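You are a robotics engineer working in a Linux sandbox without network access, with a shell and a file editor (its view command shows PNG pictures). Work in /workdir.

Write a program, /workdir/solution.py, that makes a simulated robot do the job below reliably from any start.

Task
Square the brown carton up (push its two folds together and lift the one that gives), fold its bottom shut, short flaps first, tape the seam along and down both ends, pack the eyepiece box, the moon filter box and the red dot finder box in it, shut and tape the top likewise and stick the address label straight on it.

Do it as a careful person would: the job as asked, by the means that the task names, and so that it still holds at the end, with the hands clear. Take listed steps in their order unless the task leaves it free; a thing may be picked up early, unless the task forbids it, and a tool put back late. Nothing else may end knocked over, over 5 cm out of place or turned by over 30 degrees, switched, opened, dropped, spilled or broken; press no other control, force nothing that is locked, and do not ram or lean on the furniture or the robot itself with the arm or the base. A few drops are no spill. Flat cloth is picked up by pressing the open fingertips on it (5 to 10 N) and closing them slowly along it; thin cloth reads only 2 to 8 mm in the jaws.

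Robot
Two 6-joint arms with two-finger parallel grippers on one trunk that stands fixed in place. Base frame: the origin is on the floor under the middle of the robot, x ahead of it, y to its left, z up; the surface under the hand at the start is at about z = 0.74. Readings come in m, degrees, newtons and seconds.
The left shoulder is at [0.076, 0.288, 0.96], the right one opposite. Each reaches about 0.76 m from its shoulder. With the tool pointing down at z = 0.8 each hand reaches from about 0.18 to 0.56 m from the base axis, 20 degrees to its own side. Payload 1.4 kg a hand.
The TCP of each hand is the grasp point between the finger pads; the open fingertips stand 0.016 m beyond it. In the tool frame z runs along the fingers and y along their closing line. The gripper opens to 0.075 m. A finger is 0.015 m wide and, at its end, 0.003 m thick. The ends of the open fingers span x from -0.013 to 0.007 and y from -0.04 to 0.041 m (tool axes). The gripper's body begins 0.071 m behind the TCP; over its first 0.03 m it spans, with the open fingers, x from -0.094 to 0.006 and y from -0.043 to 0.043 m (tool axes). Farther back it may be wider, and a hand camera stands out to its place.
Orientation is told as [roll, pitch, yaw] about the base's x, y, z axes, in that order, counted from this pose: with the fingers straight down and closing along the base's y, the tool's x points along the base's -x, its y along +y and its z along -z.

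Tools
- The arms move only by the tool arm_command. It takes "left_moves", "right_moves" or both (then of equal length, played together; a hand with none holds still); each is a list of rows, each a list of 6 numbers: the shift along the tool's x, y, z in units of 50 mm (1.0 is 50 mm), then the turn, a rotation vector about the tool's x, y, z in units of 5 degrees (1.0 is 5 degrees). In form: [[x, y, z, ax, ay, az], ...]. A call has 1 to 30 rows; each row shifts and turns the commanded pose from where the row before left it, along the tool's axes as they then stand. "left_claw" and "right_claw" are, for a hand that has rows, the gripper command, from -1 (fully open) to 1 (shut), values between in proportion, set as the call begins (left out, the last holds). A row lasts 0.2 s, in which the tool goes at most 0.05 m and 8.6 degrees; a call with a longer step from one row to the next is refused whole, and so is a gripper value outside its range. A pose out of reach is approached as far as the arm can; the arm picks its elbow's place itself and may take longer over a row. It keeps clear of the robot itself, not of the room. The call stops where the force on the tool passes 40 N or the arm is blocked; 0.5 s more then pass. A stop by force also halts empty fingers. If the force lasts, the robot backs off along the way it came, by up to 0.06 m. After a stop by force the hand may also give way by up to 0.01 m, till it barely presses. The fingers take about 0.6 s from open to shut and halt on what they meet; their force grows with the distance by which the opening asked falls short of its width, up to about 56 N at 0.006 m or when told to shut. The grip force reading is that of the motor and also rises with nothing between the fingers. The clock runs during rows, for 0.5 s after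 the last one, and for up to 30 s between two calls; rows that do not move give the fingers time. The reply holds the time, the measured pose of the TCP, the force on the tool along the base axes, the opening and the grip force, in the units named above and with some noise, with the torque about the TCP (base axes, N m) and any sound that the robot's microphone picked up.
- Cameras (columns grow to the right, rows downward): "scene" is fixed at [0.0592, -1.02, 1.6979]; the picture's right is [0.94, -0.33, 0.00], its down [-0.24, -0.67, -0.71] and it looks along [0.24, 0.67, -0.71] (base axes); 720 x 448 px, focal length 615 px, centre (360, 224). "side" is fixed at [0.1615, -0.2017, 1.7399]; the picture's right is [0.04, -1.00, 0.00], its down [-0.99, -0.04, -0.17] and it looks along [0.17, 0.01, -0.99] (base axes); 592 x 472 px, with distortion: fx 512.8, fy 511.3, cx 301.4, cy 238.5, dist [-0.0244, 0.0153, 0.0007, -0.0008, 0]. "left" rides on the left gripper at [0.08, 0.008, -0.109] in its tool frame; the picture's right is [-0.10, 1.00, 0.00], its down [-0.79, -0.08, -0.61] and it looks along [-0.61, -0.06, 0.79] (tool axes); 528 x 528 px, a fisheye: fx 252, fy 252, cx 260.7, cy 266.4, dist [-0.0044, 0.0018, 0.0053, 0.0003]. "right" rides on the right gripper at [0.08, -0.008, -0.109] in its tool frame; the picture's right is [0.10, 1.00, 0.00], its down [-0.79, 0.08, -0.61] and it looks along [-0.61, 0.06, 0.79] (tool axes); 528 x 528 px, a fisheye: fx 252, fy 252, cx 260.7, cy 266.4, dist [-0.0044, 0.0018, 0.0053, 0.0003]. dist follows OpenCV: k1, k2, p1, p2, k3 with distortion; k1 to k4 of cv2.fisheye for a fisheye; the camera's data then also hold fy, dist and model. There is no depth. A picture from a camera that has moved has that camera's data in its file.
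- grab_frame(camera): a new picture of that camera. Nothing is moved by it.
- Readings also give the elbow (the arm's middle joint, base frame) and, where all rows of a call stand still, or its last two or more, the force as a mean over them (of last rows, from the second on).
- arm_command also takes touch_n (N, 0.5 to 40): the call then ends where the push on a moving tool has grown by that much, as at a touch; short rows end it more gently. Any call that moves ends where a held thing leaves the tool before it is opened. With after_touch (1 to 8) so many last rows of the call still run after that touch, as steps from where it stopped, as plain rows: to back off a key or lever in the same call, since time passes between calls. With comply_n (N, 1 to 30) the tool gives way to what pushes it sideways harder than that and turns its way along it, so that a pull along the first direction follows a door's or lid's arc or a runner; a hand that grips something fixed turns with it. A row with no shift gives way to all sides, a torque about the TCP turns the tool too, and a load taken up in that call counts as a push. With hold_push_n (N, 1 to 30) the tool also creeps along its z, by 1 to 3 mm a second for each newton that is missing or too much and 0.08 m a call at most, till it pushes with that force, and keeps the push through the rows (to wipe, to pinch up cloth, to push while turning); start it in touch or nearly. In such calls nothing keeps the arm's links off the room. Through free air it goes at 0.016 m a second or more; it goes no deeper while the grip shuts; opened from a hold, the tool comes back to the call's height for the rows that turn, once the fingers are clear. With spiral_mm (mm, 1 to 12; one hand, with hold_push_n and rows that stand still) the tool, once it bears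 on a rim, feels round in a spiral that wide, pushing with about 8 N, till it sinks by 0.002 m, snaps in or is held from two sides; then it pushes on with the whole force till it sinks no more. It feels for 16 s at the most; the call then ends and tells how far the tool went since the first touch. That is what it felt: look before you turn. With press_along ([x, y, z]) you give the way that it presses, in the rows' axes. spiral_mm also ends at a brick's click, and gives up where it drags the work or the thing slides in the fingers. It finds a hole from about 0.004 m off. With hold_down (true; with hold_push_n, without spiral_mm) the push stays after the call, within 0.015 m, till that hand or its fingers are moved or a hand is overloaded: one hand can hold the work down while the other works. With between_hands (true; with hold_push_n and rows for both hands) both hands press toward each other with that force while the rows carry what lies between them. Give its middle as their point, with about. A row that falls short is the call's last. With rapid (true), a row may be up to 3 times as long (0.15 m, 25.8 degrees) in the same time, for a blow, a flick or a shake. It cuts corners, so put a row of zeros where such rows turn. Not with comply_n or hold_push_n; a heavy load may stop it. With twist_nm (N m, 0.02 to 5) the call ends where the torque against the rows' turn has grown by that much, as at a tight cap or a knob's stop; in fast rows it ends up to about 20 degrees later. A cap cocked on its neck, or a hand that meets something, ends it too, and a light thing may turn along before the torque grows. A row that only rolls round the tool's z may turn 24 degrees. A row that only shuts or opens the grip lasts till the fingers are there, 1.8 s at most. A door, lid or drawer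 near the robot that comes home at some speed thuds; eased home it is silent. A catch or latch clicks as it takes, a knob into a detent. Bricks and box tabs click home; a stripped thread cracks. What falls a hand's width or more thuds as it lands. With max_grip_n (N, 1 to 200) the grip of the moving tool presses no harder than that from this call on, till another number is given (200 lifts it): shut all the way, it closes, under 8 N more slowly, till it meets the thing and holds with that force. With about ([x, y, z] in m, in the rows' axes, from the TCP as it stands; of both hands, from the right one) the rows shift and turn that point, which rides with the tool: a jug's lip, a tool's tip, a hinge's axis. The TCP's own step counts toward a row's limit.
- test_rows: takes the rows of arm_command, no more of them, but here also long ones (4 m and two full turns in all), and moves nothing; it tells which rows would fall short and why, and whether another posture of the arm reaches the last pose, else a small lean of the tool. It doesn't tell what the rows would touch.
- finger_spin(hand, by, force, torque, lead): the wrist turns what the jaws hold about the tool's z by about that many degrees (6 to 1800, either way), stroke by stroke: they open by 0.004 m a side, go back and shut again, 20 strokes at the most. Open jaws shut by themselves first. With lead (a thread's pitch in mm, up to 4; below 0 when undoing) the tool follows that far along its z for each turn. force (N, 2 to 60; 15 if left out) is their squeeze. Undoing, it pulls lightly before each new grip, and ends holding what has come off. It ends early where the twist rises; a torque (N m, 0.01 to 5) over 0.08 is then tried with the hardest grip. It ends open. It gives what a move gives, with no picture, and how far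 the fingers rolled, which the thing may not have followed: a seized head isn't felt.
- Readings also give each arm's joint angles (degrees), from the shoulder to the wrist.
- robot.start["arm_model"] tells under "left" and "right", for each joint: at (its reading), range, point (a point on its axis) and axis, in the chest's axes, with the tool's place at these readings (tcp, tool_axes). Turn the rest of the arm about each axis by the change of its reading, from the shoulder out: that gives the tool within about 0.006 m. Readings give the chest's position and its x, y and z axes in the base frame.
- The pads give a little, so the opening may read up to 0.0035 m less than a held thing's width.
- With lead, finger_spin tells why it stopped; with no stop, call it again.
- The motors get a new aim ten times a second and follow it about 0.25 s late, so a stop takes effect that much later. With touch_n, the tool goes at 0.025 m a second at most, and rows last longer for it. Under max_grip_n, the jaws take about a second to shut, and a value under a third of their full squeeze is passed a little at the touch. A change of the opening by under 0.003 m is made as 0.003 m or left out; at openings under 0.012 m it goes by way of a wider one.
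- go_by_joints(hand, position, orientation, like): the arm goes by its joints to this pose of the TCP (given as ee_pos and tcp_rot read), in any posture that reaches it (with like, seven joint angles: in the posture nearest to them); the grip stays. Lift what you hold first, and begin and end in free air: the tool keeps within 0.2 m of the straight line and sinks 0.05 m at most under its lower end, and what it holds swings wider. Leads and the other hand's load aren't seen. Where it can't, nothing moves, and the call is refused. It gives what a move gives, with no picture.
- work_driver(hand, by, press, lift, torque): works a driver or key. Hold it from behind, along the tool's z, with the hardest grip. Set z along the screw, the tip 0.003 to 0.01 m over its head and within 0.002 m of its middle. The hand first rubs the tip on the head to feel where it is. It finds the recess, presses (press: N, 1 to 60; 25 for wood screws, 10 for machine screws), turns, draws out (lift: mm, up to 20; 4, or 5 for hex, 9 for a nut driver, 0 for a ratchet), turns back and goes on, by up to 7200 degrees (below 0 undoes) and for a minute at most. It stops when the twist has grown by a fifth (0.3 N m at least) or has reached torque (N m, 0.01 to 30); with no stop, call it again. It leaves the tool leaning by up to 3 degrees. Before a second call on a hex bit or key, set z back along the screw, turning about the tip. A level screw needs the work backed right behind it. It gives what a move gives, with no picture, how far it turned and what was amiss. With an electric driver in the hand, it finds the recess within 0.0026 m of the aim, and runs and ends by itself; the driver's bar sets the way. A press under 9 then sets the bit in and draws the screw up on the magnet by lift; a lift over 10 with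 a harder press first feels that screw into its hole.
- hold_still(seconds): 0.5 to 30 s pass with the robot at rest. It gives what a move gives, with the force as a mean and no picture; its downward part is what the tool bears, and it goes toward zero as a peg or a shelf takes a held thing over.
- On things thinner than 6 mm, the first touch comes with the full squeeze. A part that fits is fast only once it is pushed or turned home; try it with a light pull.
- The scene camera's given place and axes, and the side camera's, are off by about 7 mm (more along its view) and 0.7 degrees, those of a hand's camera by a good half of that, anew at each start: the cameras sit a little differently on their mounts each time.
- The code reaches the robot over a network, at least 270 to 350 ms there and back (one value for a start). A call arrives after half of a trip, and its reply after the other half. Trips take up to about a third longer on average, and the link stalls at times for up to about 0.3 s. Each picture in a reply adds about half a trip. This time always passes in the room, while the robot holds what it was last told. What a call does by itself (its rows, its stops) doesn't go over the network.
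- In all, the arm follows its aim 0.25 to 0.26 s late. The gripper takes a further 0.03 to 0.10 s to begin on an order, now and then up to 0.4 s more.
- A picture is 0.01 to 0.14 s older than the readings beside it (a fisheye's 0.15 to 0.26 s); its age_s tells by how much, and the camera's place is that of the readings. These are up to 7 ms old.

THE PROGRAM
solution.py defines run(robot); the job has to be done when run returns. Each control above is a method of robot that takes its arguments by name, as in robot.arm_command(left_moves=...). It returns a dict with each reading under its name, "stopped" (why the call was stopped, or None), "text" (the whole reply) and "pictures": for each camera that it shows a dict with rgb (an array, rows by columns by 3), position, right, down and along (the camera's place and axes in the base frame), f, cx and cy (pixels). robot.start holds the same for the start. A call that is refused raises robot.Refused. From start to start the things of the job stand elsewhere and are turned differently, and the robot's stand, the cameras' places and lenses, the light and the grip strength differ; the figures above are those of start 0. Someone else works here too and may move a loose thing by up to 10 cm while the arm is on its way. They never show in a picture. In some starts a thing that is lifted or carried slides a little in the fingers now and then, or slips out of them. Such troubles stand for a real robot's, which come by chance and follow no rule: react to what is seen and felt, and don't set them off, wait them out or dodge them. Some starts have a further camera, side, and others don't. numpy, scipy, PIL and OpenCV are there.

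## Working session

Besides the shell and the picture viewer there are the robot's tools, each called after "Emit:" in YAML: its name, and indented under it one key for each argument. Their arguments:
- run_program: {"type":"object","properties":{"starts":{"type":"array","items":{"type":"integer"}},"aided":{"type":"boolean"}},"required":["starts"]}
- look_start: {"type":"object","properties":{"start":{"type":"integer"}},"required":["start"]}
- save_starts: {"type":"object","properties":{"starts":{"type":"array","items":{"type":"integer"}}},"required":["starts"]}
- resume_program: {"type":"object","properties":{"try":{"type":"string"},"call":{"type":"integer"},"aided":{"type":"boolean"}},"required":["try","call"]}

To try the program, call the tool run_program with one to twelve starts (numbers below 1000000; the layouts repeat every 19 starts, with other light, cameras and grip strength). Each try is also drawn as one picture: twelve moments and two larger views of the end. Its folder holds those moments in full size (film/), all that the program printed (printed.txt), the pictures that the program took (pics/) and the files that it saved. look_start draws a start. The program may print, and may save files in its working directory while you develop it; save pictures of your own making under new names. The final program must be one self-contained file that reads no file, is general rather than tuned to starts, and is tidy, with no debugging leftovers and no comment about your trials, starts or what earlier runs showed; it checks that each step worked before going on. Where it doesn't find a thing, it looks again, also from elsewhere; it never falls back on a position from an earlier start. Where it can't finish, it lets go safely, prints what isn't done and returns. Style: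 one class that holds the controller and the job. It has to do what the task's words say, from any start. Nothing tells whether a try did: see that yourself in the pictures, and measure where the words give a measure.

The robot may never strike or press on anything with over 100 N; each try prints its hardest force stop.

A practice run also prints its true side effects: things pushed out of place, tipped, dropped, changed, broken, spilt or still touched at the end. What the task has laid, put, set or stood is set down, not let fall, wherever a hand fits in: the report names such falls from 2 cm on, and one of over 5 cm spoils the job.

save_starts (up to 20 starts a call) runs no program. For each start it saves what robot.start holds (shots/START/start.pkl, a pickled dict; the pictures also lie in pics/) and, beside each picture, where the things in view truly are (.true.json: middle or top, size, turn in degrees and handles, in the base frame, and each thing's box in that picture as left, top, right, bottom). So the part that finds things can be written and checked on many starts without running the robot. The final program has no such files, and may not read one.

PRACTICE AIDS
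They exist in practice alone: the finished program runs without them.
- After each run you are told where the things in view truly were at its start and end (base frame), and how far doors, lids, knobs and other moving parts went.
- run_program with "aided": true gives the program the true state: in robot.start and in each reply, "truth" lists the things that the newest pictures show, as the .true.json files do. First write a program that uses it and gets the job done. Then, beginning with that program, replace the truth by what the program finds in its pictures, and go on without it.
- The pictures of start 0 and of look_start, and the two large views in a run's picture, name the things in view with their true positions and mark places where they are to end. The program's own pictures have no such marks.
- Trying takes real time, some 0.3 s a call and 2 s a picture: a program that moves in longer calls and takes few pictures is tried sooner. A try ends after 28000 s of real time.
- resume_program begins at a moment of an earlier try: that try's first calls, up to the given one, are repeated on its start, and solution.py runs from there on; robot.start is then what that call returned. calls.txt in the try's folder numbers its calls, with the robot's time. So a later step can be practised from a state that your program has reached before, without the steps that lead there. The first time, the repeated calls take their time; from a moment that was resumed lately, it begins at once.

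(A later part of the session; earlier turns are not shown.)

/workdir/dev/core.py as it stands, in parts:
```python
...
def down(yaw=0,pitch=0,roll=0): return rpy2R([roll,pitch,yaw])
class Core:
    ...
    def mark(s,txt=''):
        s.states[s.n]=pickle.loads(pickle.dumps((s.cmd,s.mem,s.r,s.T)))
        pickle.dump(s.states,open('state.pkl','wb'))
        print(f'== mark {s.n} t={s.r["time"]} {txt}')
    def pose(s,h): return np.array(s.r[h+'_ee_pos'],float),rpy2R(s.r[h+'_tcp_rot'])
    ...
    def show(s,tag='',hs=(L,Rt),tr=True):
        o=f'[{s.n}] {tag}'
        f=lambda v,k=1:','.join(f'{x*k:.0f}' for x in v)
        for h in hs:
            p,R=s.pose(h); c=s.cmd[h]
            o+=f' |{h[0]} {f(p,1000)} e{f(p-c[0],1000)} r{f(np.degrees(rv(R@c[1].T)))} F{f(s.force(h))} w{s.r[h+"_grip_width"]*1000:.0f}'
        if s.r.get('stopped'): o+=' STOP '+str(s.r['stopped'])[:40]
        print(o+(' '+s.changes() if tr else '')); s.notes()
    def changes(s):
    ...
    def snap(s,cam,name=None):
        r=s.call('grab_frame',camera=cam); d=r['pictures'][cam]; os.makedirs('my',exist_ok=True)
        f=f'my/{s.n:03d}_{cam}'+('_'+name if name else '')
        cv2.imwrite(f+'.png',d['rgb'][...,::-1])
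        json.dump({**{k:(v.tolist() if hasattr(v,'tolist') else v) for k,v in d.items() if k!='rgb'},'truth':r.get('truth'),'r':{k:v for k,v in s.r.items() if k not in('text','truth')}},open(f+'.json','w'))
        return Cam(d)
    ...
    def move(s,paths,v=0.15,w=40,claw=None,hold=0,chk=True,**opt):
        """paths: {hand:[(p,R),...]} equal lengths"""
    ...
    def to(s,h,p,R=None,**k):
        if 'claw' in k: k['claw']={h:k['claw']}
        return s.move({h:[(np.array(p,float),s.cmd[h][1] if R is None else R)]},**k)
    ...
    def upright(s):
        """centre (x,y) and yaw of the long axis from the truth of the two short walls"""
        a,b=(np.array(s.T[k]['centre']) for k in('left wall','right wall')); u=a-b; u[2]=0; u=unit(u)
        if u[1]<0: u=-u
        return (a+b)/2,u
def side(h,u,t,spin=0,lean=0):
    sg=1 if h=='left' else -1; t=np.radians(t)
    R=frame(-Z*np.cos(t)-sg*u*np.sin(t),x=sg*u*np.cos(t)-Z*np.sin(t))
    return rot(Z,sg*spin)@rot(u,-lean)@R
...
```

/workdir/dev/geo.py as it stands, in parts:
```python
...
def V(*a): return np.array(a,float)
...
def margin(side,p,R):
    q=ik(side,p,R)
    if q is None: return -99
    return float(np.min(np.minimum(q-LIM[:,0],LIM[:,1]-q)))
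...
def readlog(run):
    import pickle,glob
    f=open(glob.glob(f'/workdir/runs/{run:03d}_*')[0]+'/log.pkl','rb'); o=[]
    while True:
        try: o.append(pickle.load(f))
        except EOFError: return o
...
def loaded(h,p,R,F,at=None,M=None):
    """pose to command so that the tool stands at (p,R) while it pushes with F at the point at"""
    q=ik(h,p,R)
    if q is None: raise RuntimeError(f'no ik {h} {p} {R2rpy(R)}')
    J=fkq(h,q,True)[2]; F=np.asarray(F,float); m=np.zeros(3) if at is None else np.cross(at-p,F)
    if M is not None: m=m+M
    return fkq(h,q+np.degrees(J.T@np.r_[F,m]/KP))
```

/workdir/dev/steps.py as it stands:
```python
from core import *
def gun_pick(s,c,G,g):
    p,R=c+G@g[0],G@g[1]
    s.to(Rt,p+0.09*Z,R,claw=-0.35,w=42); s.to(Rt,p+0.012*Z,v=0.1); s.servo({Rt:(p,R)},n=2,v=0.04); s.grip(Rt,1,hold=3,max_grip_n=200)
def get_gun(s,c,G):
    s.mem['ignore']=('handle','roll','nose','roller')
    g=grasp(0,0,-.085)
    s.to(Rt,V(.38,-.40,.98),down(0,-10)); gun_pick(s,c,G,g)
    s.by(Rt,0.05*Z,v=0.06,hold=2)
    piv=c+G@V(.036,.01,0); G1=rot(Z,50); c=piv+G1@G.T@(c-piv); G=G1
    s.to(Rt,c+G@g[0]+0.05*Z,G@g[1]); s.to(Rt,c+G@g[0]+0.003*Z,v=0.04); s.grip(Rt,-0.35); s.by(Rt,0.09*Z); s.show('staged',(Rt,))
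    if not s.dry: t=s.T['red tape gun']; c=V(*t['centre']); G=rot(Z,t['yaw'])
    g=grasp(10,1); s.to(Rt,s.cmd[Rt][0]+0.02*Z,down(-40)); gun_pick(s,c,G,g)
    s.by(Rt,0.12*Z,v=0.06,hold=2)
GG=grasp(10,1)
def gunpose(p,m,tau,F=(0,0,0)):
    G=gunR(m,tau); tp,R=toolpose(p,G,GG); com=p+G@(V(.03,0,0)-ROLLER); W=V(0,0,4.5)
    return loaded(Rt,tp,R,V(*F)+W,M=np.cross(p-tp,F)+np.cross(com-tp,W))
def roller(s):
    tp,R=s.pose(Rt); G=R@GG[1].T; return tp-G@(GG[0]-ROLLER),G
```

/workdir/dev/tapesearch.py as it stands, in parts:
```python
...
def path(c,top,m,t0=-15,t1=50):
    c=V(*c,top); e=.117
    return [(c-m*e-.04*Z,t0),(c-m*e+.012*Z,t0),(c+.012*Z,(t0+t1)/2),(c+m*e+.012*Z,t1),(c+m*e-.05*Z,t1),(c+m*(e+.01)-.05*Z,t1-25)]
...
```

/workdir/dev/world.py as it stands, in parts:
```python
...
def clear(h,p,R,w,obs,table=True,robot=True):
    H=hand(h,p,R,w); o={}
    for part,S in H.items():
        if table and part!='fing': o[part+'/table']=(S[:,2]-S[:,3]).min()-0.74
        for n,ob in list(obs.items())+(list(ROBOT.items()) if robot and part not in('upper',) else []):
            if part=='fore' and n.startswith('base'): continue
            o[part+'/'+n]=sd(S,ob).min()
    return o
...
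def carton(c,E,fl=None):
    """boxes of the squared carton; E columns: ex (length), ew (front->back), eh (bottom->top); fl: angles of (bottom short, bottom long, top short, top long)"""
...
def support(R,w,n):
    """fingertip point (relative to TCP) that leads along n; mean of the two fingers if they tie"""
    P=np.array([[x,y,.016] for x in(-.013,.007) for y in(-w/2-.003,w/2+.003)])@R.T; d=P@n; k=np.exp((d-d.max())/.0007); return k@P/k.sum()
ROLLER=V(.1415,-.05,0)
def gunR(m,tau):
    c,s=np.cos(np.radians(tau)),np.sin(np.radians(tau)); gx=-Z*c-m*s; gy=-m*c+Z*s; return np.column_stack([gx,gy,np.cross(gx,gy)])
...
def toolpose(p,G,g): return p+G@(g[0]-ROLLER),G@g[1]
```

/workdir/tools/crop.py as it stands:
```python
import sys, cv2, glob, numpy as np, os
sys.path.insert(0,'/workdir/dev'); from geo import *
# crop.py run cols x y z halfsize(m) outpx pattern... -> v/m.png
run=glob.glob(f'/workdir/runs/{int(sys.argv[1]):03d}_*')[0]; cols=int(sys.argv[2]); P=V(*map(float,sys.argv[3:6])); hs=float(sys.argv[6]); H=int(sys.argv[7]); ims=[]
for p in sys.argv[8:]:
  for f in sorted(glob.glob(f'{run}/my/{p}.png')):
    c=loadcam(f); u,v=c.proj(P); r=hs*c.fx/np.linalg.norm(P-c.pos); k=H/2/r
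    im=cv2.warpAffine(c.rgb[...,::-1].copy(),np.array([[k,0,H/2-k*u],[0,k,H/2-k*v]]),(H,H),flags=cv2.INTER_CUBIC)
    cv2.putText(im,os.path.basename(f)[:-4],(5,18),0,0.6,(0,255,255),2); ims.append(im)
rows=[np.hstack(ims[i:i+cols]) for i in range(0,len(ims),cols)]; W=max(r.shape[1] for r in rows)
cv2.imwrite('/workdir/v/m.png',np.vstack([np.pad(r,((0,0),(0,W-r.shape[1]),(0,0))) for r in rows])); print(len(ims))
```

Emit:
resume_program:
  try: "034_start4"
  call: 158
  aided: true

```text
start 4: the program ran to its end; ended at 388 s after 36 calls; force stops 0; side effects: parcel back bottom is still touched; parcel front bottom is still touched; parcel gun is still touched; picture: runs/035_start4/film.png
truly, at the start (base frame, m): brown carton middle [0.44, -0.12, 0.742], turned -90.0 degrees; eyepiece box middle [0.439, 0.325, 0.771], turned -99.0 degrees; brown carton inside top [0.395, -0.12, 0.818], turned -90.0 degrees; moon filter box middle [0.428, 0.256, 0.761], turned -99.0 degrees; red dot finder box middle [0.417, 0.187, 0.769], turned -99.0 degrees; address label middle [0.564, 0.16, 0.815], turned -90.0 degrees; brown carton left bottom flap middle [0.355, -0.09, 0.748], turned to 0.0 degrees (shut 90.0, open 0.0); brown carton front bottom flap middle [0.351, -0.12, 0.742], turned to 0.0 degrees (shut 90.0, open 0.0); goods board middle [0.428, 0.256, 0.744], turned -99.0 degrees; brown carton left wall middle [0.44, -0.09, 0.748], turned to 2.0 degrees (shut 90.0, open 0.0); brown carton back bottom flap middle [0.351, -0.27, 0.751], turned to 0.0 degrees (shut 90.0, open 0.0); brown carton right bottom flap middle [0.355, -0.3, 0.744], turned to -0.0 degrees (shut 90.0, open 0.0); brown carton back wall middle [0.44, -0.27, 0.751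], turned to 178.0 degrees (shut 90.0, open 0.0); brown carton left top flap middle [0.525, -0.09, 0.748], turned to 0.0 degrees (shut 90.0, open 0.0); brown carton front top flap middle [0.529, -0.12, 0.742], turned to 0.0 degrees (shut 90.0, open 0.0); brown carton right wall middle [0.44, -0.3, 0.744], turned to 2.0 degrees (shut 90.0, open 0.0)
truly, at the end (base frame, m): brown carton middle [0.307, -0.098, 0.866], turned -100.0 degrees; eyepiece box middle [0.439, 0.325, 0.771], turned -99.0 degrees; brown carton inside top [0.383, -0.111, 0.911], turned -100.0 degrees; moon filter box middle [0.428, 0.256, 0.761], turned -99.0 degrees; red dot finder box middle [0.417, 0.187, 0.769], turned -99.0 degrees; address label middle [0.564, 0.16, 0.815], turned -90.0 degrees; brown carton left bottom flap middle [0.396, -0.043, 0.913], turned to 90.0 degrees (shut 90.0, open 0.0); red tape gun middle [0.356, -0.225, 1.074], turned -121.0 degrees; brown carton left wall middle [0.402, -0.006, 0.866], turned to 90.2 degrees (shut 90.0, open 0.0); brown carton back bottom flap middle [0.421, -0.118, 0.917], turned to 90.3 degrees (shut 90.0, open 0.0); brown carton front bottom flap middle [0.345, -0.104, 0.917], turned to 90.3 degrees (shut 90.0, open 0.0); brown carton back wall middle [0.459, -0.124, 0.866], turned to 89.8 degrees (shut 90.0, open 0.0); brown carton right bottom flap middle [0.37, -0.178, 0.913], turned to 90.0 degrees (shut 90.0, open 0.0); brown carton left top flap middle [0.402, -0.007, 0.781], turned to 1.1 degrees (shut 90.0, open 0.0); brown carton front top flap middle [0.308, -0.098, 0.778], turned to 1.3 degrees (shut 90.0, open 0.0); brown carton back top flap middle [0.458, -0.124, 0.778], turned to 0.4 degrees (shut 90.0, open 0.0)
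truly, parts that move: brown carton left bottom flap turns from 90 (shut) to 0 (open) degrees: 0 at the start, 0 to 90 on the way, 90 at the end; brown carton front bottom flap turns from 90 (shut) to 0 (open) degrees: 0 at the start, 0 to 90.3 on the way, 90.3 at the end; brown carton left wall turns from 90 (shut) to 0 (open) degrees: 2 at the start, 2 to 91.3 on the way, 90.2 at the end; brown carton back bottom flap turns from 90 (shut) to 0 (open) degrees: 0 at the start, -1.4 to 90.3 on the way, 90.3 at the end; brown carton right bottom flap turns from 90 (shut) to 0 (open) degrees: -0 at the start, -0 to 90 on the way, 90 at the end; brown carton back wall turns from 90 (shut) to 0 (open) degrees: 178 at the start, 88.7 to 178 on the way, 89.8 at the end; brown carton left top flap turns from 90 (shut) to 0 (open) degrees: 0 at the start, 0 to 1.1 on the way, 1.1 at the end; brown carton front top flap turns from 90 (shut) to 0 (open) degrees: 0 at the start, -0.9 to 4.9 on the way, 1.3 at the end
[169] staged |r 437,-539,849 e-3,1,-8 r0,1,-0 F-1,1,-0 w51 G=480,-461,769,52,0 yello=613,-598,743,0,0
== mark 177 t=358.3 
[178] above |l 391,-44,1015 e-4,-0,-1 r0,-0,0 F-4,1,-2 w67 G=332,-372,1036,83,89 fT=2
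[179] hold |l 392,-43,972 e2,-8,16 r-3,-2,-1 F-1,0,2 w67 bB=56
[180] hold |l 392,-40,946 e11,-22,43 r-8,-5,-2 F-0,0,9 w67 lB=89 fB=73 bB=80 rB=89
[181] hold |l 394,-43,934 e22,-37,64 r-13,-8,-2 F-1,0,13 w67 fB=89 bB=90
[182] hold |l 395,-43,933 e31,-50,79 r-16,-10,-3 F1,0,18 w67 
== mark 183 t=368.6 
[184]  roller [-140.    5.  879.] tau -10 |r 352,-313,1063 e-4,1,-31 r-0,7,-0 F-0,-1,-3 w22 G=340,-324,1011,79,90
== mark 185 t=371.2 
[186] press roller [-106.    2.  879.] tau -12 |r 355,-287,1060 e-7,-14,-45 r-5,9,-3 F-1,-3,-4 w22 G=344,-299,1008,79,90
[188] up roller [-106.   11.  908.] tau -13 |r 357,-289,1088 e-4,-17,-56 r-6,11,-4 F-1,-3,-5 w22 G=347,-300,1036,66,92
     > heard: rip
[189] up roller [-78.  14. 952.] tau -18 |r 360,-276,1126 e-0,-4,-43 r-2,8,-1 F-0,-0,-6 w22 G=354,-282,1073,63,95
== mark 190 t=379.8 
[191] edge roller [-78.  -5. 932.] tau -11 |r 362,-254,1115 e-2,-1,-35 r-2,6,0 F-1,-1,-5 w22 G=350,-265,1064,88,89
[192] top roller [-81.  -5. 929.] tau -4 |r 364,-234,1119 e-0,3,-5 r2,0,0 F-0,-1,-3 w22 G=350,-251,1072,161,89
     > heard: rip
[193] top roller [-59.  -3. 928.] tau -1 |r 370,-206,1119 e0,-4,-5 r-1,1,-1 F-0,-1,-2 w22 G=356,-225,1074,-121,89
     > heard: rip
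== mark 194 t=387.2
```

```bash
cd /workdir; python3 tools/crop.py 35 4 .37 -.2 .91 .14 380 '*scene'
```

```text
4
```

View /workdir/v/m.png

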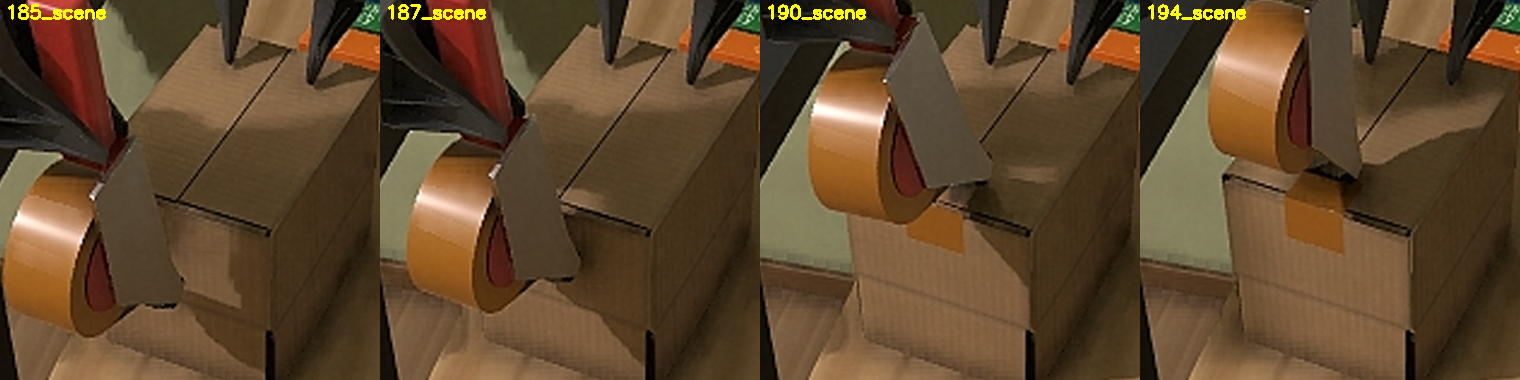

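```bash
cd /workdir
cat > /tmp/a.py <<'E'
import sys; sys.path.insert(0,'/workdir/dev')
from steps import *
for c,psi in(((.383,-.111),80),((.42,-.11),80),((.42,-.11),90),((.46,-.11),90),((.46,-.11),105),((.42,-.2),80),((.46,-.2),90)):
    u=rot(Z,psi)@X; n=np.cross(u,Z); c=V(*c,0); print(c,psi)
    for top in(.92,.847):
      o=''
      for a,z,tau in((-.12,-.05,-10),(0,.012,0),(.105,.012,20),(.12,0,30),(.12,-.05,30),(.12,-.05,40),(.12,-.05,50),(.12,-.05,60)):
        p,R=toolpose(c+a*u+(top+z)*Z,gunR(u,tau),GG); q=ik(Rt,p,R)
        if q is None: o+='   none '; continue
        k=np.argmin(np.minimum(q-LIM[:,0],LIM[:,1]-q)); o+=f' {margin(Rt,p,R):4.0f}J{k+1}/{min(clear(Rt,p,R,.022,carton(c+(top-.054)*Z,np.column_stack([u,-n,Z]),(90,90,90,90))).values())*1000:3.0f}'
      print('   ',top,o)
E
python3 /tmp/a.py
```

```text
[ 0.383 -0.111  0.   ] 80
    0.92    23J3/ 92   32J5/127   15J5/126   12J5/116   12J5/ 84    9J5/ 89    7J5/ 96   none 
    0.847     7J3/ 41   32J5/127   15J5/126   12J5/115   12J5/ 84    9J5/ 89    7J5/ 96   none 
[ 0.42 -0.11  0.  ] 80
    0.92    26J3/ 92   37J5/127   19J5/133   15J5/126   15J5/ 84   12J5/ 89   none    none 
    0.847    11J3/ 57   37J5/127   19J5/133   15J5/126   15J5/ 84   12J5/ 89    9J5/ 96   none 
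[ 0.42 -0.11  0.  ] 90
    0.92    30J3/ 92   52J5/127   26J5/133   21J5/119   21J5/ 84   18J5/ 89   15J5/ 96   12J5/ 92
    0.847    16J3/ 77   38J3/127   26J5/133   21J5/119   21J5/ 84   18J5/ 89   15J5/ 96   12J5/ 92
[ 0.46 -0.11  0.  ] 90
    0.92    36J3/ 92   56J5/127   31J5/133   25J5/126   25J5/ 84   21J5/ 89   18J5/ 96   15J5/103
    0.847    24J3/ 92   44J3/127   31J5/133   25J5/126   25J5/ 84   21J5/ 89   18J5/ 96   15J5/103
[ 0.46 -0.11  0.  ] 105
    0.92    47J3/ 92   57J3/127   45J5/133   37J5/126   37J5/ 84   32J5/ 89   28J5/ 96   24J5/ 84
    0.847    36J3/ 92   42J3/127   45J5/133   37J5/126   37J5/ 84   32J5/ 89   28J5/ 92   24J5/ 83
[ 0.42 -0.2   0.  ] 80
    0.92    27J3/ 92   48J3/127   26J5/133   20J5/126   20J5/ 84   17J5/ 89   14J5/ 96   11J5/103
    0.847    13J3/ 64   32J3/127   26J5/133   20J5/126   20J5/ 84   17J5/ 89   14J5/ 96   11J5/103
[ 0.46 -0.2   0.  ] 90
    0.92    39J3/ 92   52J3/127   39J5/133   31J5/126   31J5/ 84   27J5/ 89   23J5/ 96   20J5/103
    0.847    28J3/ 92   37J3/127   39J5/133   31J5/126   31J5/ 84   27J5/ 89   23J5/ 96   20J5/103
```

```bash
cd /workdir; cat > solution.py <<'E'
import sys; sys.path.insert(0,'/workdir/dev')
from steps import *
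def run(robot):
    s=Core(robot); s.changes()
    c,u=s.upright(); c[2]=0; n=np.cross(u,Z)
    def go(a,z,tau,F=(0,0,0),tag='',**k):
        s.move({Rt:[gunpose(c+a*u+z*Z,u,tau,F)]},hold=2,**k); r,G=roller(s); r=r-c
        s.show(f'{tag} roller {V(r@u,r@n,r[2])*1000//1} tau {np.degrees(np.arcsin(-G[:,0]@u)):.0f}',(Rt,))
    go(-.03,.9325,-8,2*u-6*Z,'top',v=.04)
    p,R=s.pose(L); s.to(L,p+.03*Z,side(L,u,50),v=.05); s.show('rel',(L,)); s.mark()
    s.to(L,V(.40,.25,1.0),side(L,u,50,20)); s.to(L,V(.36,.30,.93),down(-60,-25)); s.snap('scene')
    go(.03,.9325,5,2*u-6*Z,'top',v=.04); go(.09,.9325,20,2*u-6*Z,'top',v=.04); s.snap('scene'); s.mark()
    go(.115,.93,28,-3*Z,'edge',v=.03); go(.135,.915,30,-2*Z,'edge',v=.03); s.snap(L)
    go(.133,.89,30,-2*Z,'down',v=.03); go(.133,.865,30,-2*Z,'down',v=.03); s.snap(L); s.snap('scene'); s.mark()
E
python3 dev/dry.py 35 194
```

```text
resume 035_start4 194
dry ok, t= 412.7
```

Emit:
resume_program:
  try: "035_start4"
  call: 194
  aided: true

```text
start 4: the program ran to its end; ended at 418 s after 15 calls; force stops 0; side effects: none; picture: runs/036_start4/film.png
truly, at the start (base frame, m): brown carton middle [0.44, -0.12, 0.742], turned -90.0 degrees; eyepiece box middle [0.439, 0.325, 0.771], turned -99.0 degrees; brown carton inside top [0.395, -0.12, 0.818], turned -90.0 degrees; moon filter box middle [0.428, 0.256, 0.761], turned -99.0 degrees; red dot finder box middle [0.417, 0.187, 0.769], turned -99.0 degrees; address label middle [0.564, 0.16, 0.815], turned -90.0 degrees; brown carton left bottom flap middle [0.355, -0.09, 0.748], turned to 0.0 degrees (shut 90.0, open 0.0); brown carton front bottom flap middle [0.351, -0.12, 0.742], turned to 0.0 degrees (shut 90.0, open 0.0); goods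 board middle [0.428, 0.256, 0.744], turned -99.0 degrees; brown carton left wall middle [0.44, -0.09, 0.748], turned to 2.0 degrees (shut 90.0, open 0.0); brown carton back bottom flap middle [0.351, -0.27, 0.751], turned to 0.0 degrees (shut 90.0, open 0.0); brown carton right bottom flap middle [0.355, -0.3, 0.744], turned to -0.0 degrees (shut 90.0, open 0.0); brown carton back wall middle [0.44, -0.27, 0.751], turned to 178.0 degrees (shut 90.0, open 0.0); brown carton left top flap middle [0.525, -0.09, 0.748], turned to 0.0 degrees (shut 90.0, open 0.0); brown carton front top flap middle [0.529, -0.12, 0.742], turned to 0.0 degrees (shut 90.0, open 0.0); brown carton right wall middle [0.44, -0.3, 0.744], turned to 2.0 degrees (shut 90.0, open 0.0)
truly, at the end (base frame, m): brown carton middle [0.308, -0.093, 0.866], turned -100.0 degrees; eyepiece box middle [0.439, 0.325, 0.771], turned -99.0 degrees; brown carton inside top [0.384, -0.107, 0.911], turned -100.0 degrees; moon filter box middle [0.428, 0.256, 0.761], turned -99.0 degrees; red dot finder box middle [0.417, 0.187, 0.769], turned -99.0 degrees; address label middle [0.564, 0.16, 0.815], turned -90.0 degrees; goods board middle [0.428, 0.256, 0.744], turned -99.0 degrees; brown carton left bottom flap middle [0.397, -0.039, 0.915], turned to 87.3 degrees (shut 90.0, open 0.0); brown carton left wall middle [0.403, -0.001, 0.866], turned to 90.2 degrees (shut 90.0, open 0.0); brown carton back bottom flap middle [0.43, -0.114, 0.941], turned to 51.8 degrees (shut 90.0, open 0.0); brown carton front bottom flap middle [0.338, -0.098, 0.941], turned to 52.1 degrees (shut 90.0, open 0.0); label feeder middle [0.59, 0.16, 0.777], turned -90.0 degrees; brown carton back wall middle [0.46, -0.12,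 0.866], turned to 89.8 degrees (shut 90.0, open 0.0); brown carton left top flap middle [0.403, -0.002, 0.782], turned to 1.1 degrees (shut 90.0, open 0.0); brown carton right bottom flap middle [0.372, -0.174, 0.915], turned to 87.3 degrees (shut 90.0, open 0.0); brown carton back top flap middle [0.459, -0.12, 0.778], turned to 0.4 degrees (shut 90.0, open 0.0)
truly, parts that move: brown carton left bottom flap turns from 90 (shut) to 0 (open) degrees: 0 at the start, 0 to 90 on the way, 87.3 at the end; brown carton front bottom flap turns from 90 (shut) to 0 (open) degrees: 0 at the start, 0 to 90.3 on the way, 52.1 at the end; brown carton left wall turns from 90 (shut) to 0 (open) degrees: 2 at the start, 2 to 90.5 on the way, 90.2 at the end; brown carton back bottom flap turns from 90 (shut) to 0 (open) degrees: 0 at the start, 0 to 90.3 on the way, 51.8 at the end; brown carton right bottom flap turns from 90 (shut) to 0 (open) degrees: -0 at the start, -0 to 90 on the way, 87.3 at the end; brown carton back wall turns from 90 (shut) to 0 (open) degrees: 178 at the start, 89.5 to 178 on the way, 89.8 at the end; brown carton left top flap turns from 90 (shut) to 0 (open) degrees: 0 at the start, 0 to 1.1 on the way, 1.1 at the end; brown carton front top flap turns from 90 (shut) to 0 (open) degrees: 0 at the start, 0 to 1.7 on the way, 1.3 at the end
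[195] top roller [-31. -13. 916.] tau -6 |r 374,-188,1103 e2,-2,-6 r-1,2,-0 F0,-1,0 w0 
[196] rel |l 405,-69,1064 e5,-13,85 r-15,-9,-3 F1,-1,-0 w67 bB=52 fB=52 lB=87 rB=87
== mark 196 t=393.8 
[200] top roller [ 45. -10. 917.] tau 3 |r 394,-82,1110 e2,-2,-12 r-0,2,0 F-1,-2,-1 w0 goods=428,256,744,-99,0 label=590,160,777,-90,0
[201] top roller [122.  -6. 912.] tau 15 |r 416,31,1106 e4,-2,-14 r0,2,-0 F-1,-2,-1 w0 
== mark 202 t=407.4 
[203] edge roller [109.  -2. 925.] tau 28 |r 424,61,1109 e4,-3,-12 r0,2,-0 F-1,-3,-1 w0 
[204] edge roller [124.   1. 916.] tau 31 |r 429,83,1098 e5,-5,-12 r-0,2,-0 F-1,-4,-1 w0 
[206] down roller [120.  -2. 881.] tau 33 |r 429,86,1060 e5,-0,-25 r-2,3,-0 F1,4,1 w0 
[207] down roller [124.  -2. 856.] tau 32 |r 429,88,1036 e5,1,-24 r-2,3,-0 F1,3,0 w0 
== mark 209 t=417.4
```

```bash
cd /workdir; python3 tools/crop.py 36 3 .39 -.07 .91 .18 480 '*scene' '*left'
```

```text
5
```

View /workdir/v/m.png

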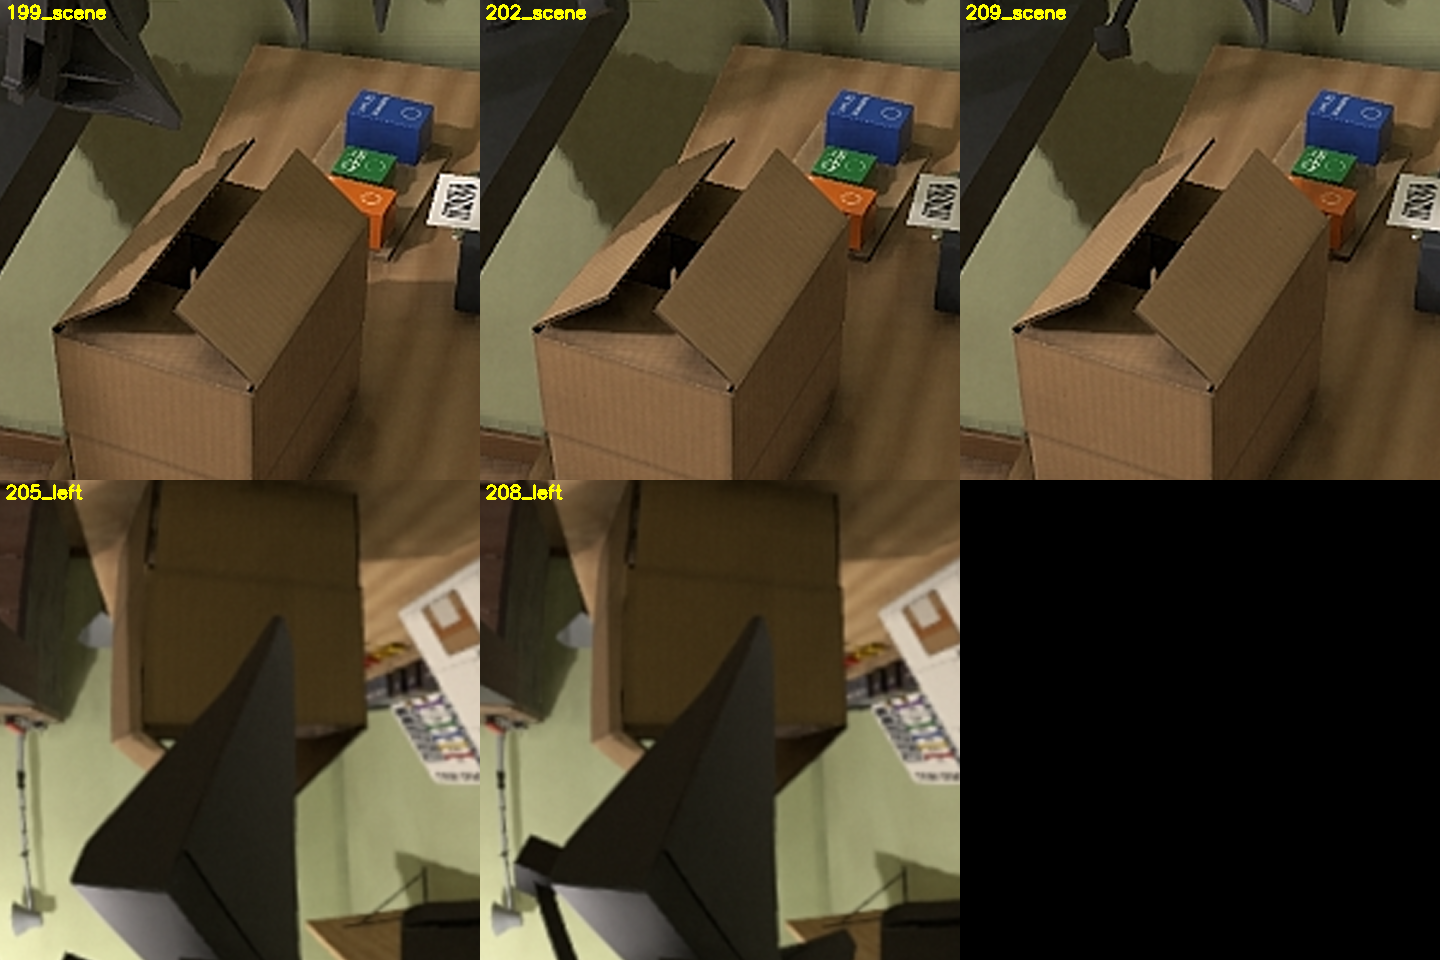

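View /workdir/runs/036_start4/film.png

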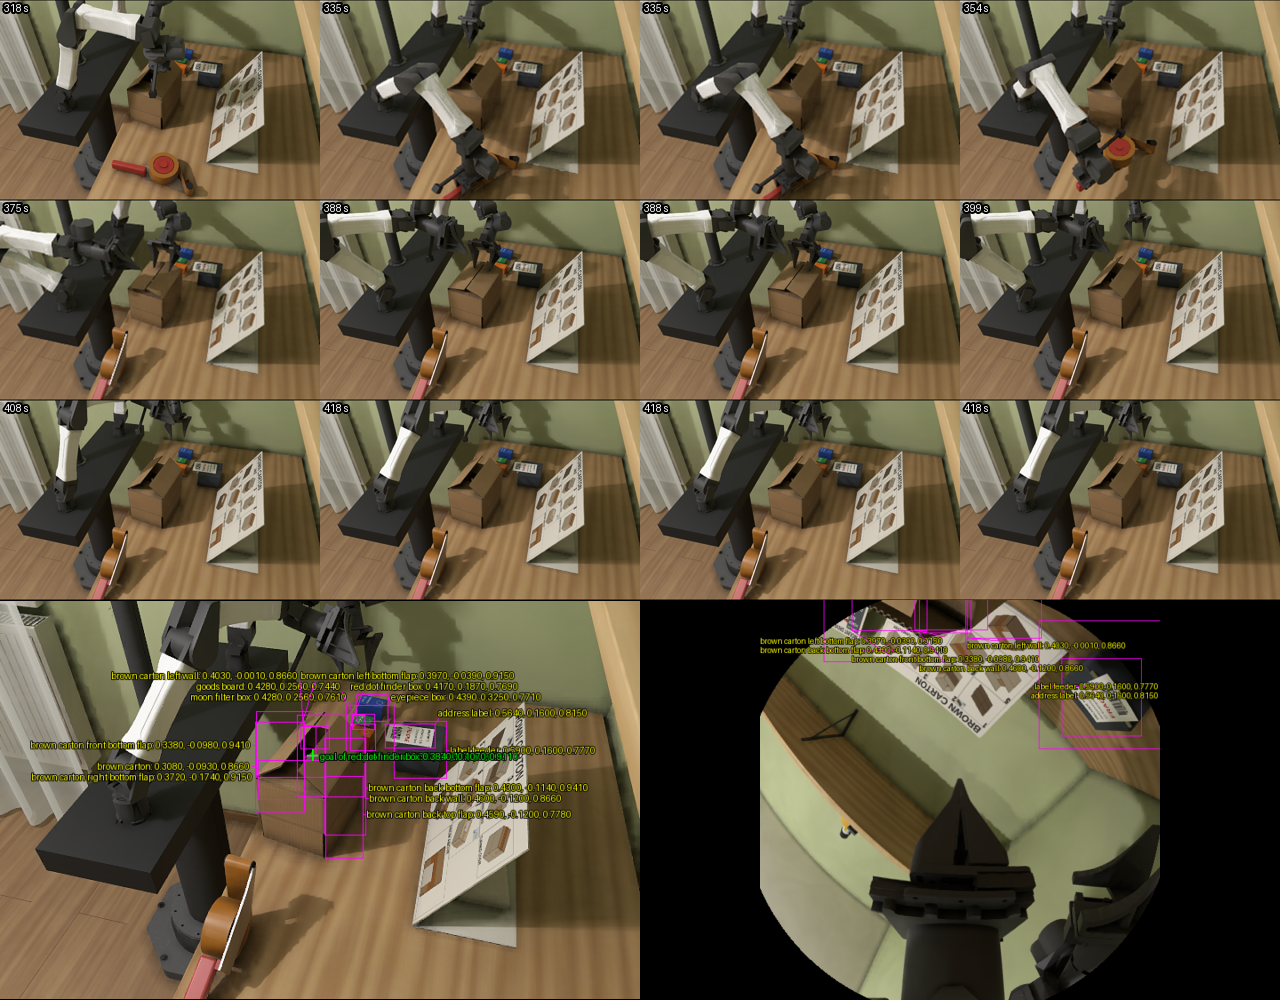

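```bash
cd /workdir; ls runs/036_start4 runs/035_start4; sed -n '155,200p' runs/035_start4/calls.txt | cut -c1-150; echo; sed -n '158,166p' runs/036_start4/calls.txt | cut -c1-150
```

```text
runs/035_start4:
calls.txt
film
film.png
log.pkl
my
pics
printed.txt
solution.py
state.pkl

runs/036_start4:
calls.txt
film
film.png
log.pkl
my
pics
printed.txt
solution.py
state.pkl
155 315.8 s arm_command
156 317.2 s arm_command
157 317.5 s grab_frame
158 318.0 s grab_frame
159 319.8 s arm_command
160 322.4 s arm_command
161 324.3 s arm_command
162 325.9 s arm_command
163 327.1 s arm_command
164 328.9 s arm_command
165 331.1 s arm_command
166 333.4 s arm_command
167 335.4 s arm_command
168 337.2 s arm_command
169 338.6 s arm_command
170 341.8 s arm_command
171 345.1 s arm_command
172 346.7 s arm_command
173 347.9 s arm_command
174 348.9 s arm_command
175 350.7 s arm_command
176 353.9 s arm_command
177 358.3 s arm_command
178 359.7 s arm_command
179 362.4 s arm_command
180 365.0 s arm_command
181 367.0 s arm_command
182 368.6 s arm_command
183 368.9 s grab_frame
184 371.2 s arm_command
185 371.5 s grab_frame
186 374.5 s arm_command
187 374.8 s grab_frame
188 377.5 s arm_command
189 379.8 s arm_command
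190 380.0 s grab_frame
191 382.4 s arm_command
192 384.8 s arm_command
193 387.2 s arm_command
194 387.5 s grab_frame

158 318.0 s grab_frame
159 319.8 s arm_command
160 322.4 s arm_command
161 324.3 s arm_command
162 325.9 s arm_command
163 327.1 s arm_command
164 328.9 s arm_command
165 331.1 s arm_command
166 333.4 s arm_command
```

```bash
cd /workdir
cp solution.py /tmp/tape2.py
cat > solution.py <<'E'
import sys; sys.path.insert(0,'/workdir/dev')
from steps import *
def run(robot):
    s=Core(robot); s.show('start'); print(robot.start['text'][:900]); s.snap(Rt); s.snap('scene')
E
python3 dev/dry.py 35 177; grep -n "staged\|mark 177" runs/035_start4/printed.txt; python3 - <<'E'
import sys; sys.path.insert(0,'/workdir/dev')
from geo import *
for n,name,cmd,r in readlog(35):
    if 172<=n<=178: print(n,r['time'],r['right_ee_pos'],r['right_tcp_rot'],r['right_grip_width'],r['right_finger_force'],r['right_moment'],[(t['centre'],t['yaw'],t['tilt']) for t in r['truth'] if 'gun' in t['name']])
E
```

```text
resume 035_start4 177
dry ok, t= 358.3

1:[169] staged |r 437,-539,849 e-3,1,-8 r0,1,-0 F-1,1,-0 w51 G=480,-461,769,52,0 yello=613,-598,743,0,0
2:== mark 177 t=358.3 
172 346.7 [0.4645, -0.5159, 0.7808] [0.7, 9.4, -127.8] 0.0508 0.1 [0.0, 0.01, 0.03] [([0.48, -0.461, 0.769], 52.0, 0)]
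173 347.9 [0.4628, -0.5121, 0.7667] [0.7, 9.5, -128.0] 0.0508 0.0 [0.0, 0.02, 0.01] [([0.48, -0.461, 0.769], 52.0, 0)]
174 348.9 [0.4631, -0.512, 0.7636] [0.7, 9.5, -128.0] 0.0508 0.0 [-0.04, 0.0, 0.01] [([0.48, -0.461, 0.769], 52.0, 0)]
175 350.7 [0.4653, -0.5123, 0.7639] [1.1, 9.8, -128.3] 0.0218 59.5 [-0.03, 0.31, 0.0] [([0.476, -0.458, 0.769], 54.0, 0)]
176 353.9 [0.4528, -0.5091, 0.8547] [-2.4, 7.7, -128.9] 0.0218 60.2 [-0.26, 0.06, -0.01] [([0.464, -0.456, 0.857], 55.0, 4)]
177 358.3 [0.3444, -0.3616, 1.088] [47.7, -76.0, -57.6] 0.0218 60.3 [0.07, 0.03, -0.04] [([0.332, -0.372, 1.036], 83.0, 89)]
178 359.7 [0.3444, -0.3616, 1.0878] [47.6, -75.9, -57.6] 0.0218 60.0 [0.04, -0.02, -0.02] [([0.332, -0.372, 1.036], 83.0, 89)]
```

Emit:
resume_program:
  try: "035_start4"
  call: 177
  aided: true

```text
start 4: the program ran to its end; ended at 359 s after 2 calls; force stops 0; side effects: parcel gun is still touched; picture: runs/037_start4/film.png
truly, at the start (base frame, m): brown carton middle [0.44, -0.12, 0.742], turned -90.0 degrees; eyepiece box middle [0.439, 0.325, 0.771], turned -99.0 degrees; brown carton inside top [0.395, -0.12, 0.818], turned -90.0 degrees; moon filter box middle [0.428, 0.256, 0.761], turned -99.0 degrees; red dot finder box middle [0.417, 0.187, 0.769], turned -99.0 degrees; address label middle [0.564, 0.16, 0.815], turned -90.0 degrees; brown carton left bottom flap middle [0.355, -0.09, 0.748], turned to 0.0 degrees (shut 90.0, open 0.0); brown carton front bottom flap middle [0.351, -0.12, 0.742], turned to 0.0 degrees (shut 90.0, open 0.0); goods board middle [0.428, 0.256, 0.744], turned -99.0 degrees; brown carton left wall middle [0.44, -0.09, 0.748], turned to 2.0 degrees (shut 90.0, open 0.0); brown carton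 back bottom flap middle [0.351, -0.27, 0.751], turned to 0.0 degrees (shut 90.0, open 0.0); brown carton right bottom flap middle [0.355, -0.3, 0.744], turned to -0.0 degrees (shut 90.0, open 0.0); brown carton back wall middle [0.44, -0.27, 0.751], turned to 178.0 degrees (shut 90.0, open 0.0); brown carton left top flap middle [0.525, -0.09, 0.748], turned to 0.0 degrees (shut 90.0, open 0.0); brown carton front top flap middle [0.529, -0.12, 0.742], turned to 0.0 degrees (shut 90.0, open 0.0); brown carton right wall middle [0.44, -0.3, 0.744], turned to 2.0 degrees (shut 90.0, open 0.0)
truly, at the end (base frame, m): brown carton middle [0.307, -0.098, 0.866], turned -100.0 degrees; eyepiece box middle [0.439, 0.325, 0.771], turned -99.0 degrees; brown carton inside top [0.382, -0.112, 0.911], turned -100.0 degrees; moon filter box middle [0.428, 0.256, 0.761], turned -99.0 degrees; red dot finder box middle [0.417, 0.187, 0.769], turned -99.0 degrees; address label middle [0.564, 0.16, 0.815], turned -90.0 degrees; red tape gun middle [0.332, -0.372, 1.036], turned 83.0 degrees; brown carton front bottom flap middle [0.335, -0.103, 0.943], turned to 47.5 degrees (shut 90.0, open 0.0); brown carton left bottom flap middle [0.395, -0.044, 0.915], turned to 87.0 degrees (shut 90.0, open 0.0); brown carton back bottom flap middle [0.432, -0.119, 0.944], turned to 44.4 degrees (shut 90.0, open 0.0); brown carton left wall middle [0.402, -0.006, 0.866], turned to 90.5 degrees (shut 90.0, open 0.0); brown carton right bottom flap middle [0.37, -0.179, 0.915], turned to 87.2 degrees (shut 90.0, open 0.0); brown carton back wall middle [0.458, -0.124, 0.866], turned to 89.5 degrees (shut 90.0, open 0.0); brown carton right wall middle [0.363, -0.216, 0.866], turned to 90.5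 degrees (shut 90.0, open 0.0); brown carton left top flap middle [0.402, -0.007, 0.782], turned to 1.1 degrees (shut 90.0, open 0.0); brown carton front top flap middle [0.308, -0.098, 0.778], turned to 1.7 degrees (shut 90.0, open 0.0)
truly, parts that move: brown carton left bottom flap turns from 90 (shut) to 0 (open) degrees: 0 at the start, 0 to 87 on the way, 87 at the end; brown carton front bottom flap turns from 90 (shut) to 0 (open) degrees: 0 at the start, 0 to 47.5 on the way, 47.5 at the end; brown carton left wall turns from 90 (shut) to 0 (open) degrees: 2 at the start, 2 to 90.5 on the way, 90.5 at the end; brown carton back bottom flap turns from 90 (shut) to 0 (open) degrees: 0 at the start, 0 to 44.4 on the way, 44.4 at the end; brown carton right bottom flap turns from 90 (shut) to 0 (open) degrees: -0 at the start, -0 to 87.2 on the way, 87.2 at the end; brown carton back wall turns from 90 (shut) to 0 (open) degrees: 178 at the start, 89.5 to 178 on the way, 89.5 at the end; brown carton left top flap turns from 90 (shut) to 0 (open) degrees: 0 at the start, 0 to 1.1 on the way, 1.1 at the end; brown carton front top flap turns from 90 (shut) to 0 (open) degrees: 0 at the start, 0 to 1.7 on the way, 1.7 at the end
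[177] start |l 339,-33,1034 e-0,-1,-1 r-0,-1,0 F-0,0,-2 w0 |r 344,-362,1088 e-1,2,-34 r3,7,-0 F1,0,-4 w22 C=307,-98,866,-100,90 eyepi=439,325,771,-99,0 moon =428,256,761,-99,0 red d=417,187,769,-99,0 addre=564,160,815,-90,0 G=332,-372,1036,83,89 fB=48 lB=87 bB=44 W=90 rB=87 lT=1 fT=2
time: 358.3
left_ee_pos: [0.3386, -0.0329, 1.0338]
left_tcp_rot: [0.8, -50.1, -95.5]
left_force: [-0.1, 0.3, -2.3]
left_moment: [-0.02, -0.03, -0.01]
left_grip_width: 0.0
left_finger_force: 33.9
left_joint angles: [39.2, 12.3, 0.0, 87.6, 45.8, 50.9, -43.4]
left_elbow: [0.119, 0.252, 1.2179]
right_ee_pos: [0.3443, -0.3616, 1.0882]
right_tcp_rot: [47.7, -76.0, -57.6]
right_force: [1.3, 0.2, -3.8]
right_moment: [0.04, -0.03, 0.02]
right_grip_width: 0.0218
right_finger_force: 59.8
right_joint angles: [-19.2, -51.1, 0.0, 144.7, 6.0, 80.1, 8.8]
right_elbow: [-0.115, -0.2389, 1.126]
right joints allow a turn about the tool's z of: [110.0, -120.0]
chest position: [0.0001, -0.0001, 0.96]
chest axes: [[1.0, 0.0, 0.0], [0.0, 1.0, 0.0001], [0.0, -0.0001, 1.0]]
```

```bash
cd /workdir
cat > solution.py <<'E'
import sys; sys.path.insert(0,'/workdir/dev')
from steps import *
import world
def run(robot):
    s=Core(robot); s.changes(); world.ROLLER[:]=(.1455,-.0355,0)
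    c,u=s.upright(); c[2]=0; n=np.cross(u,Z)
    R=side(L,u,50); q=c+.07*u+.9205*Z; sp=support(R,0,-Z)
    s.to(L,q-sp+.08*Z,R,claw=-.8)
    s.move({L:[loaded(L,q-sp+z*Z,R,-F*Z,q+z*Z) for z,F in((.04,4),(.015,10),(0,15))]},v=.06,hold=1); s.show('hold',(L,))
    def go(a,z,tau,F=(0,0,0),tag='',**k):
        s.move({Rt:[gunpose(c+a*u+z*Z,u,tau,F)]},hold=2,**k); r,G=roller(s); r=r-c
        s.show(f'{tag} roller {V(r@u,r@n,r[2])*1000//1} tau {np.degrees(np.arcsin(-G[:,0]@u)):.0f}',(Rt,))
    go(-.14,.865,-10,v=.06)
    go(-.1205,.865,-10,3*u,'press',v=.03)
    go(-.1205,.905,-10,2*u,'up',v=.03)
    go(-.117,.929,-5,1*u-1*Z,'edge',v=.03); go(-.09,.9325,-3,2*u-5*Z,'top',v=.03); go(-.02,.9325,-8,2*u-6*Z,'top',v=.04); s.snap('scene')
    s.move({L:[(q-sp+.01*Z,R),(q-sp+.06*Z+.03*u,R)]},v=.08); s.show('rel',(L,)); s.mark()
    s.to(L,V(.40,.25,1.0),side(L,u,50,20)); s.to(L,V(.36,.30,.93),down(-45,-20)); s.snap('scene')
    go(.03,.9325,5,2*u-6*Z,'top',v=.04); go(.09,.9325,20,2*u-6*Z,'top',v=.04); s.snap('scene'); s.mark()
    go(.115,.93,28,-3*Z,'edge',v=.03); go(.1205,.915,30,-2*Z-u,'edge',v=.03); s.snap(L)
    go(.1205,.89,30,-2*Z-u,'down',v=.03); go(.1205,.865,30,-2*Z-u,'down',v=.03); s.snap(L); s.snap('scene'); s.mark()
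E
python3 dev/dry.py 35 177
```

```text
resume 035_start4 177
dry ok, t= 403.6
```

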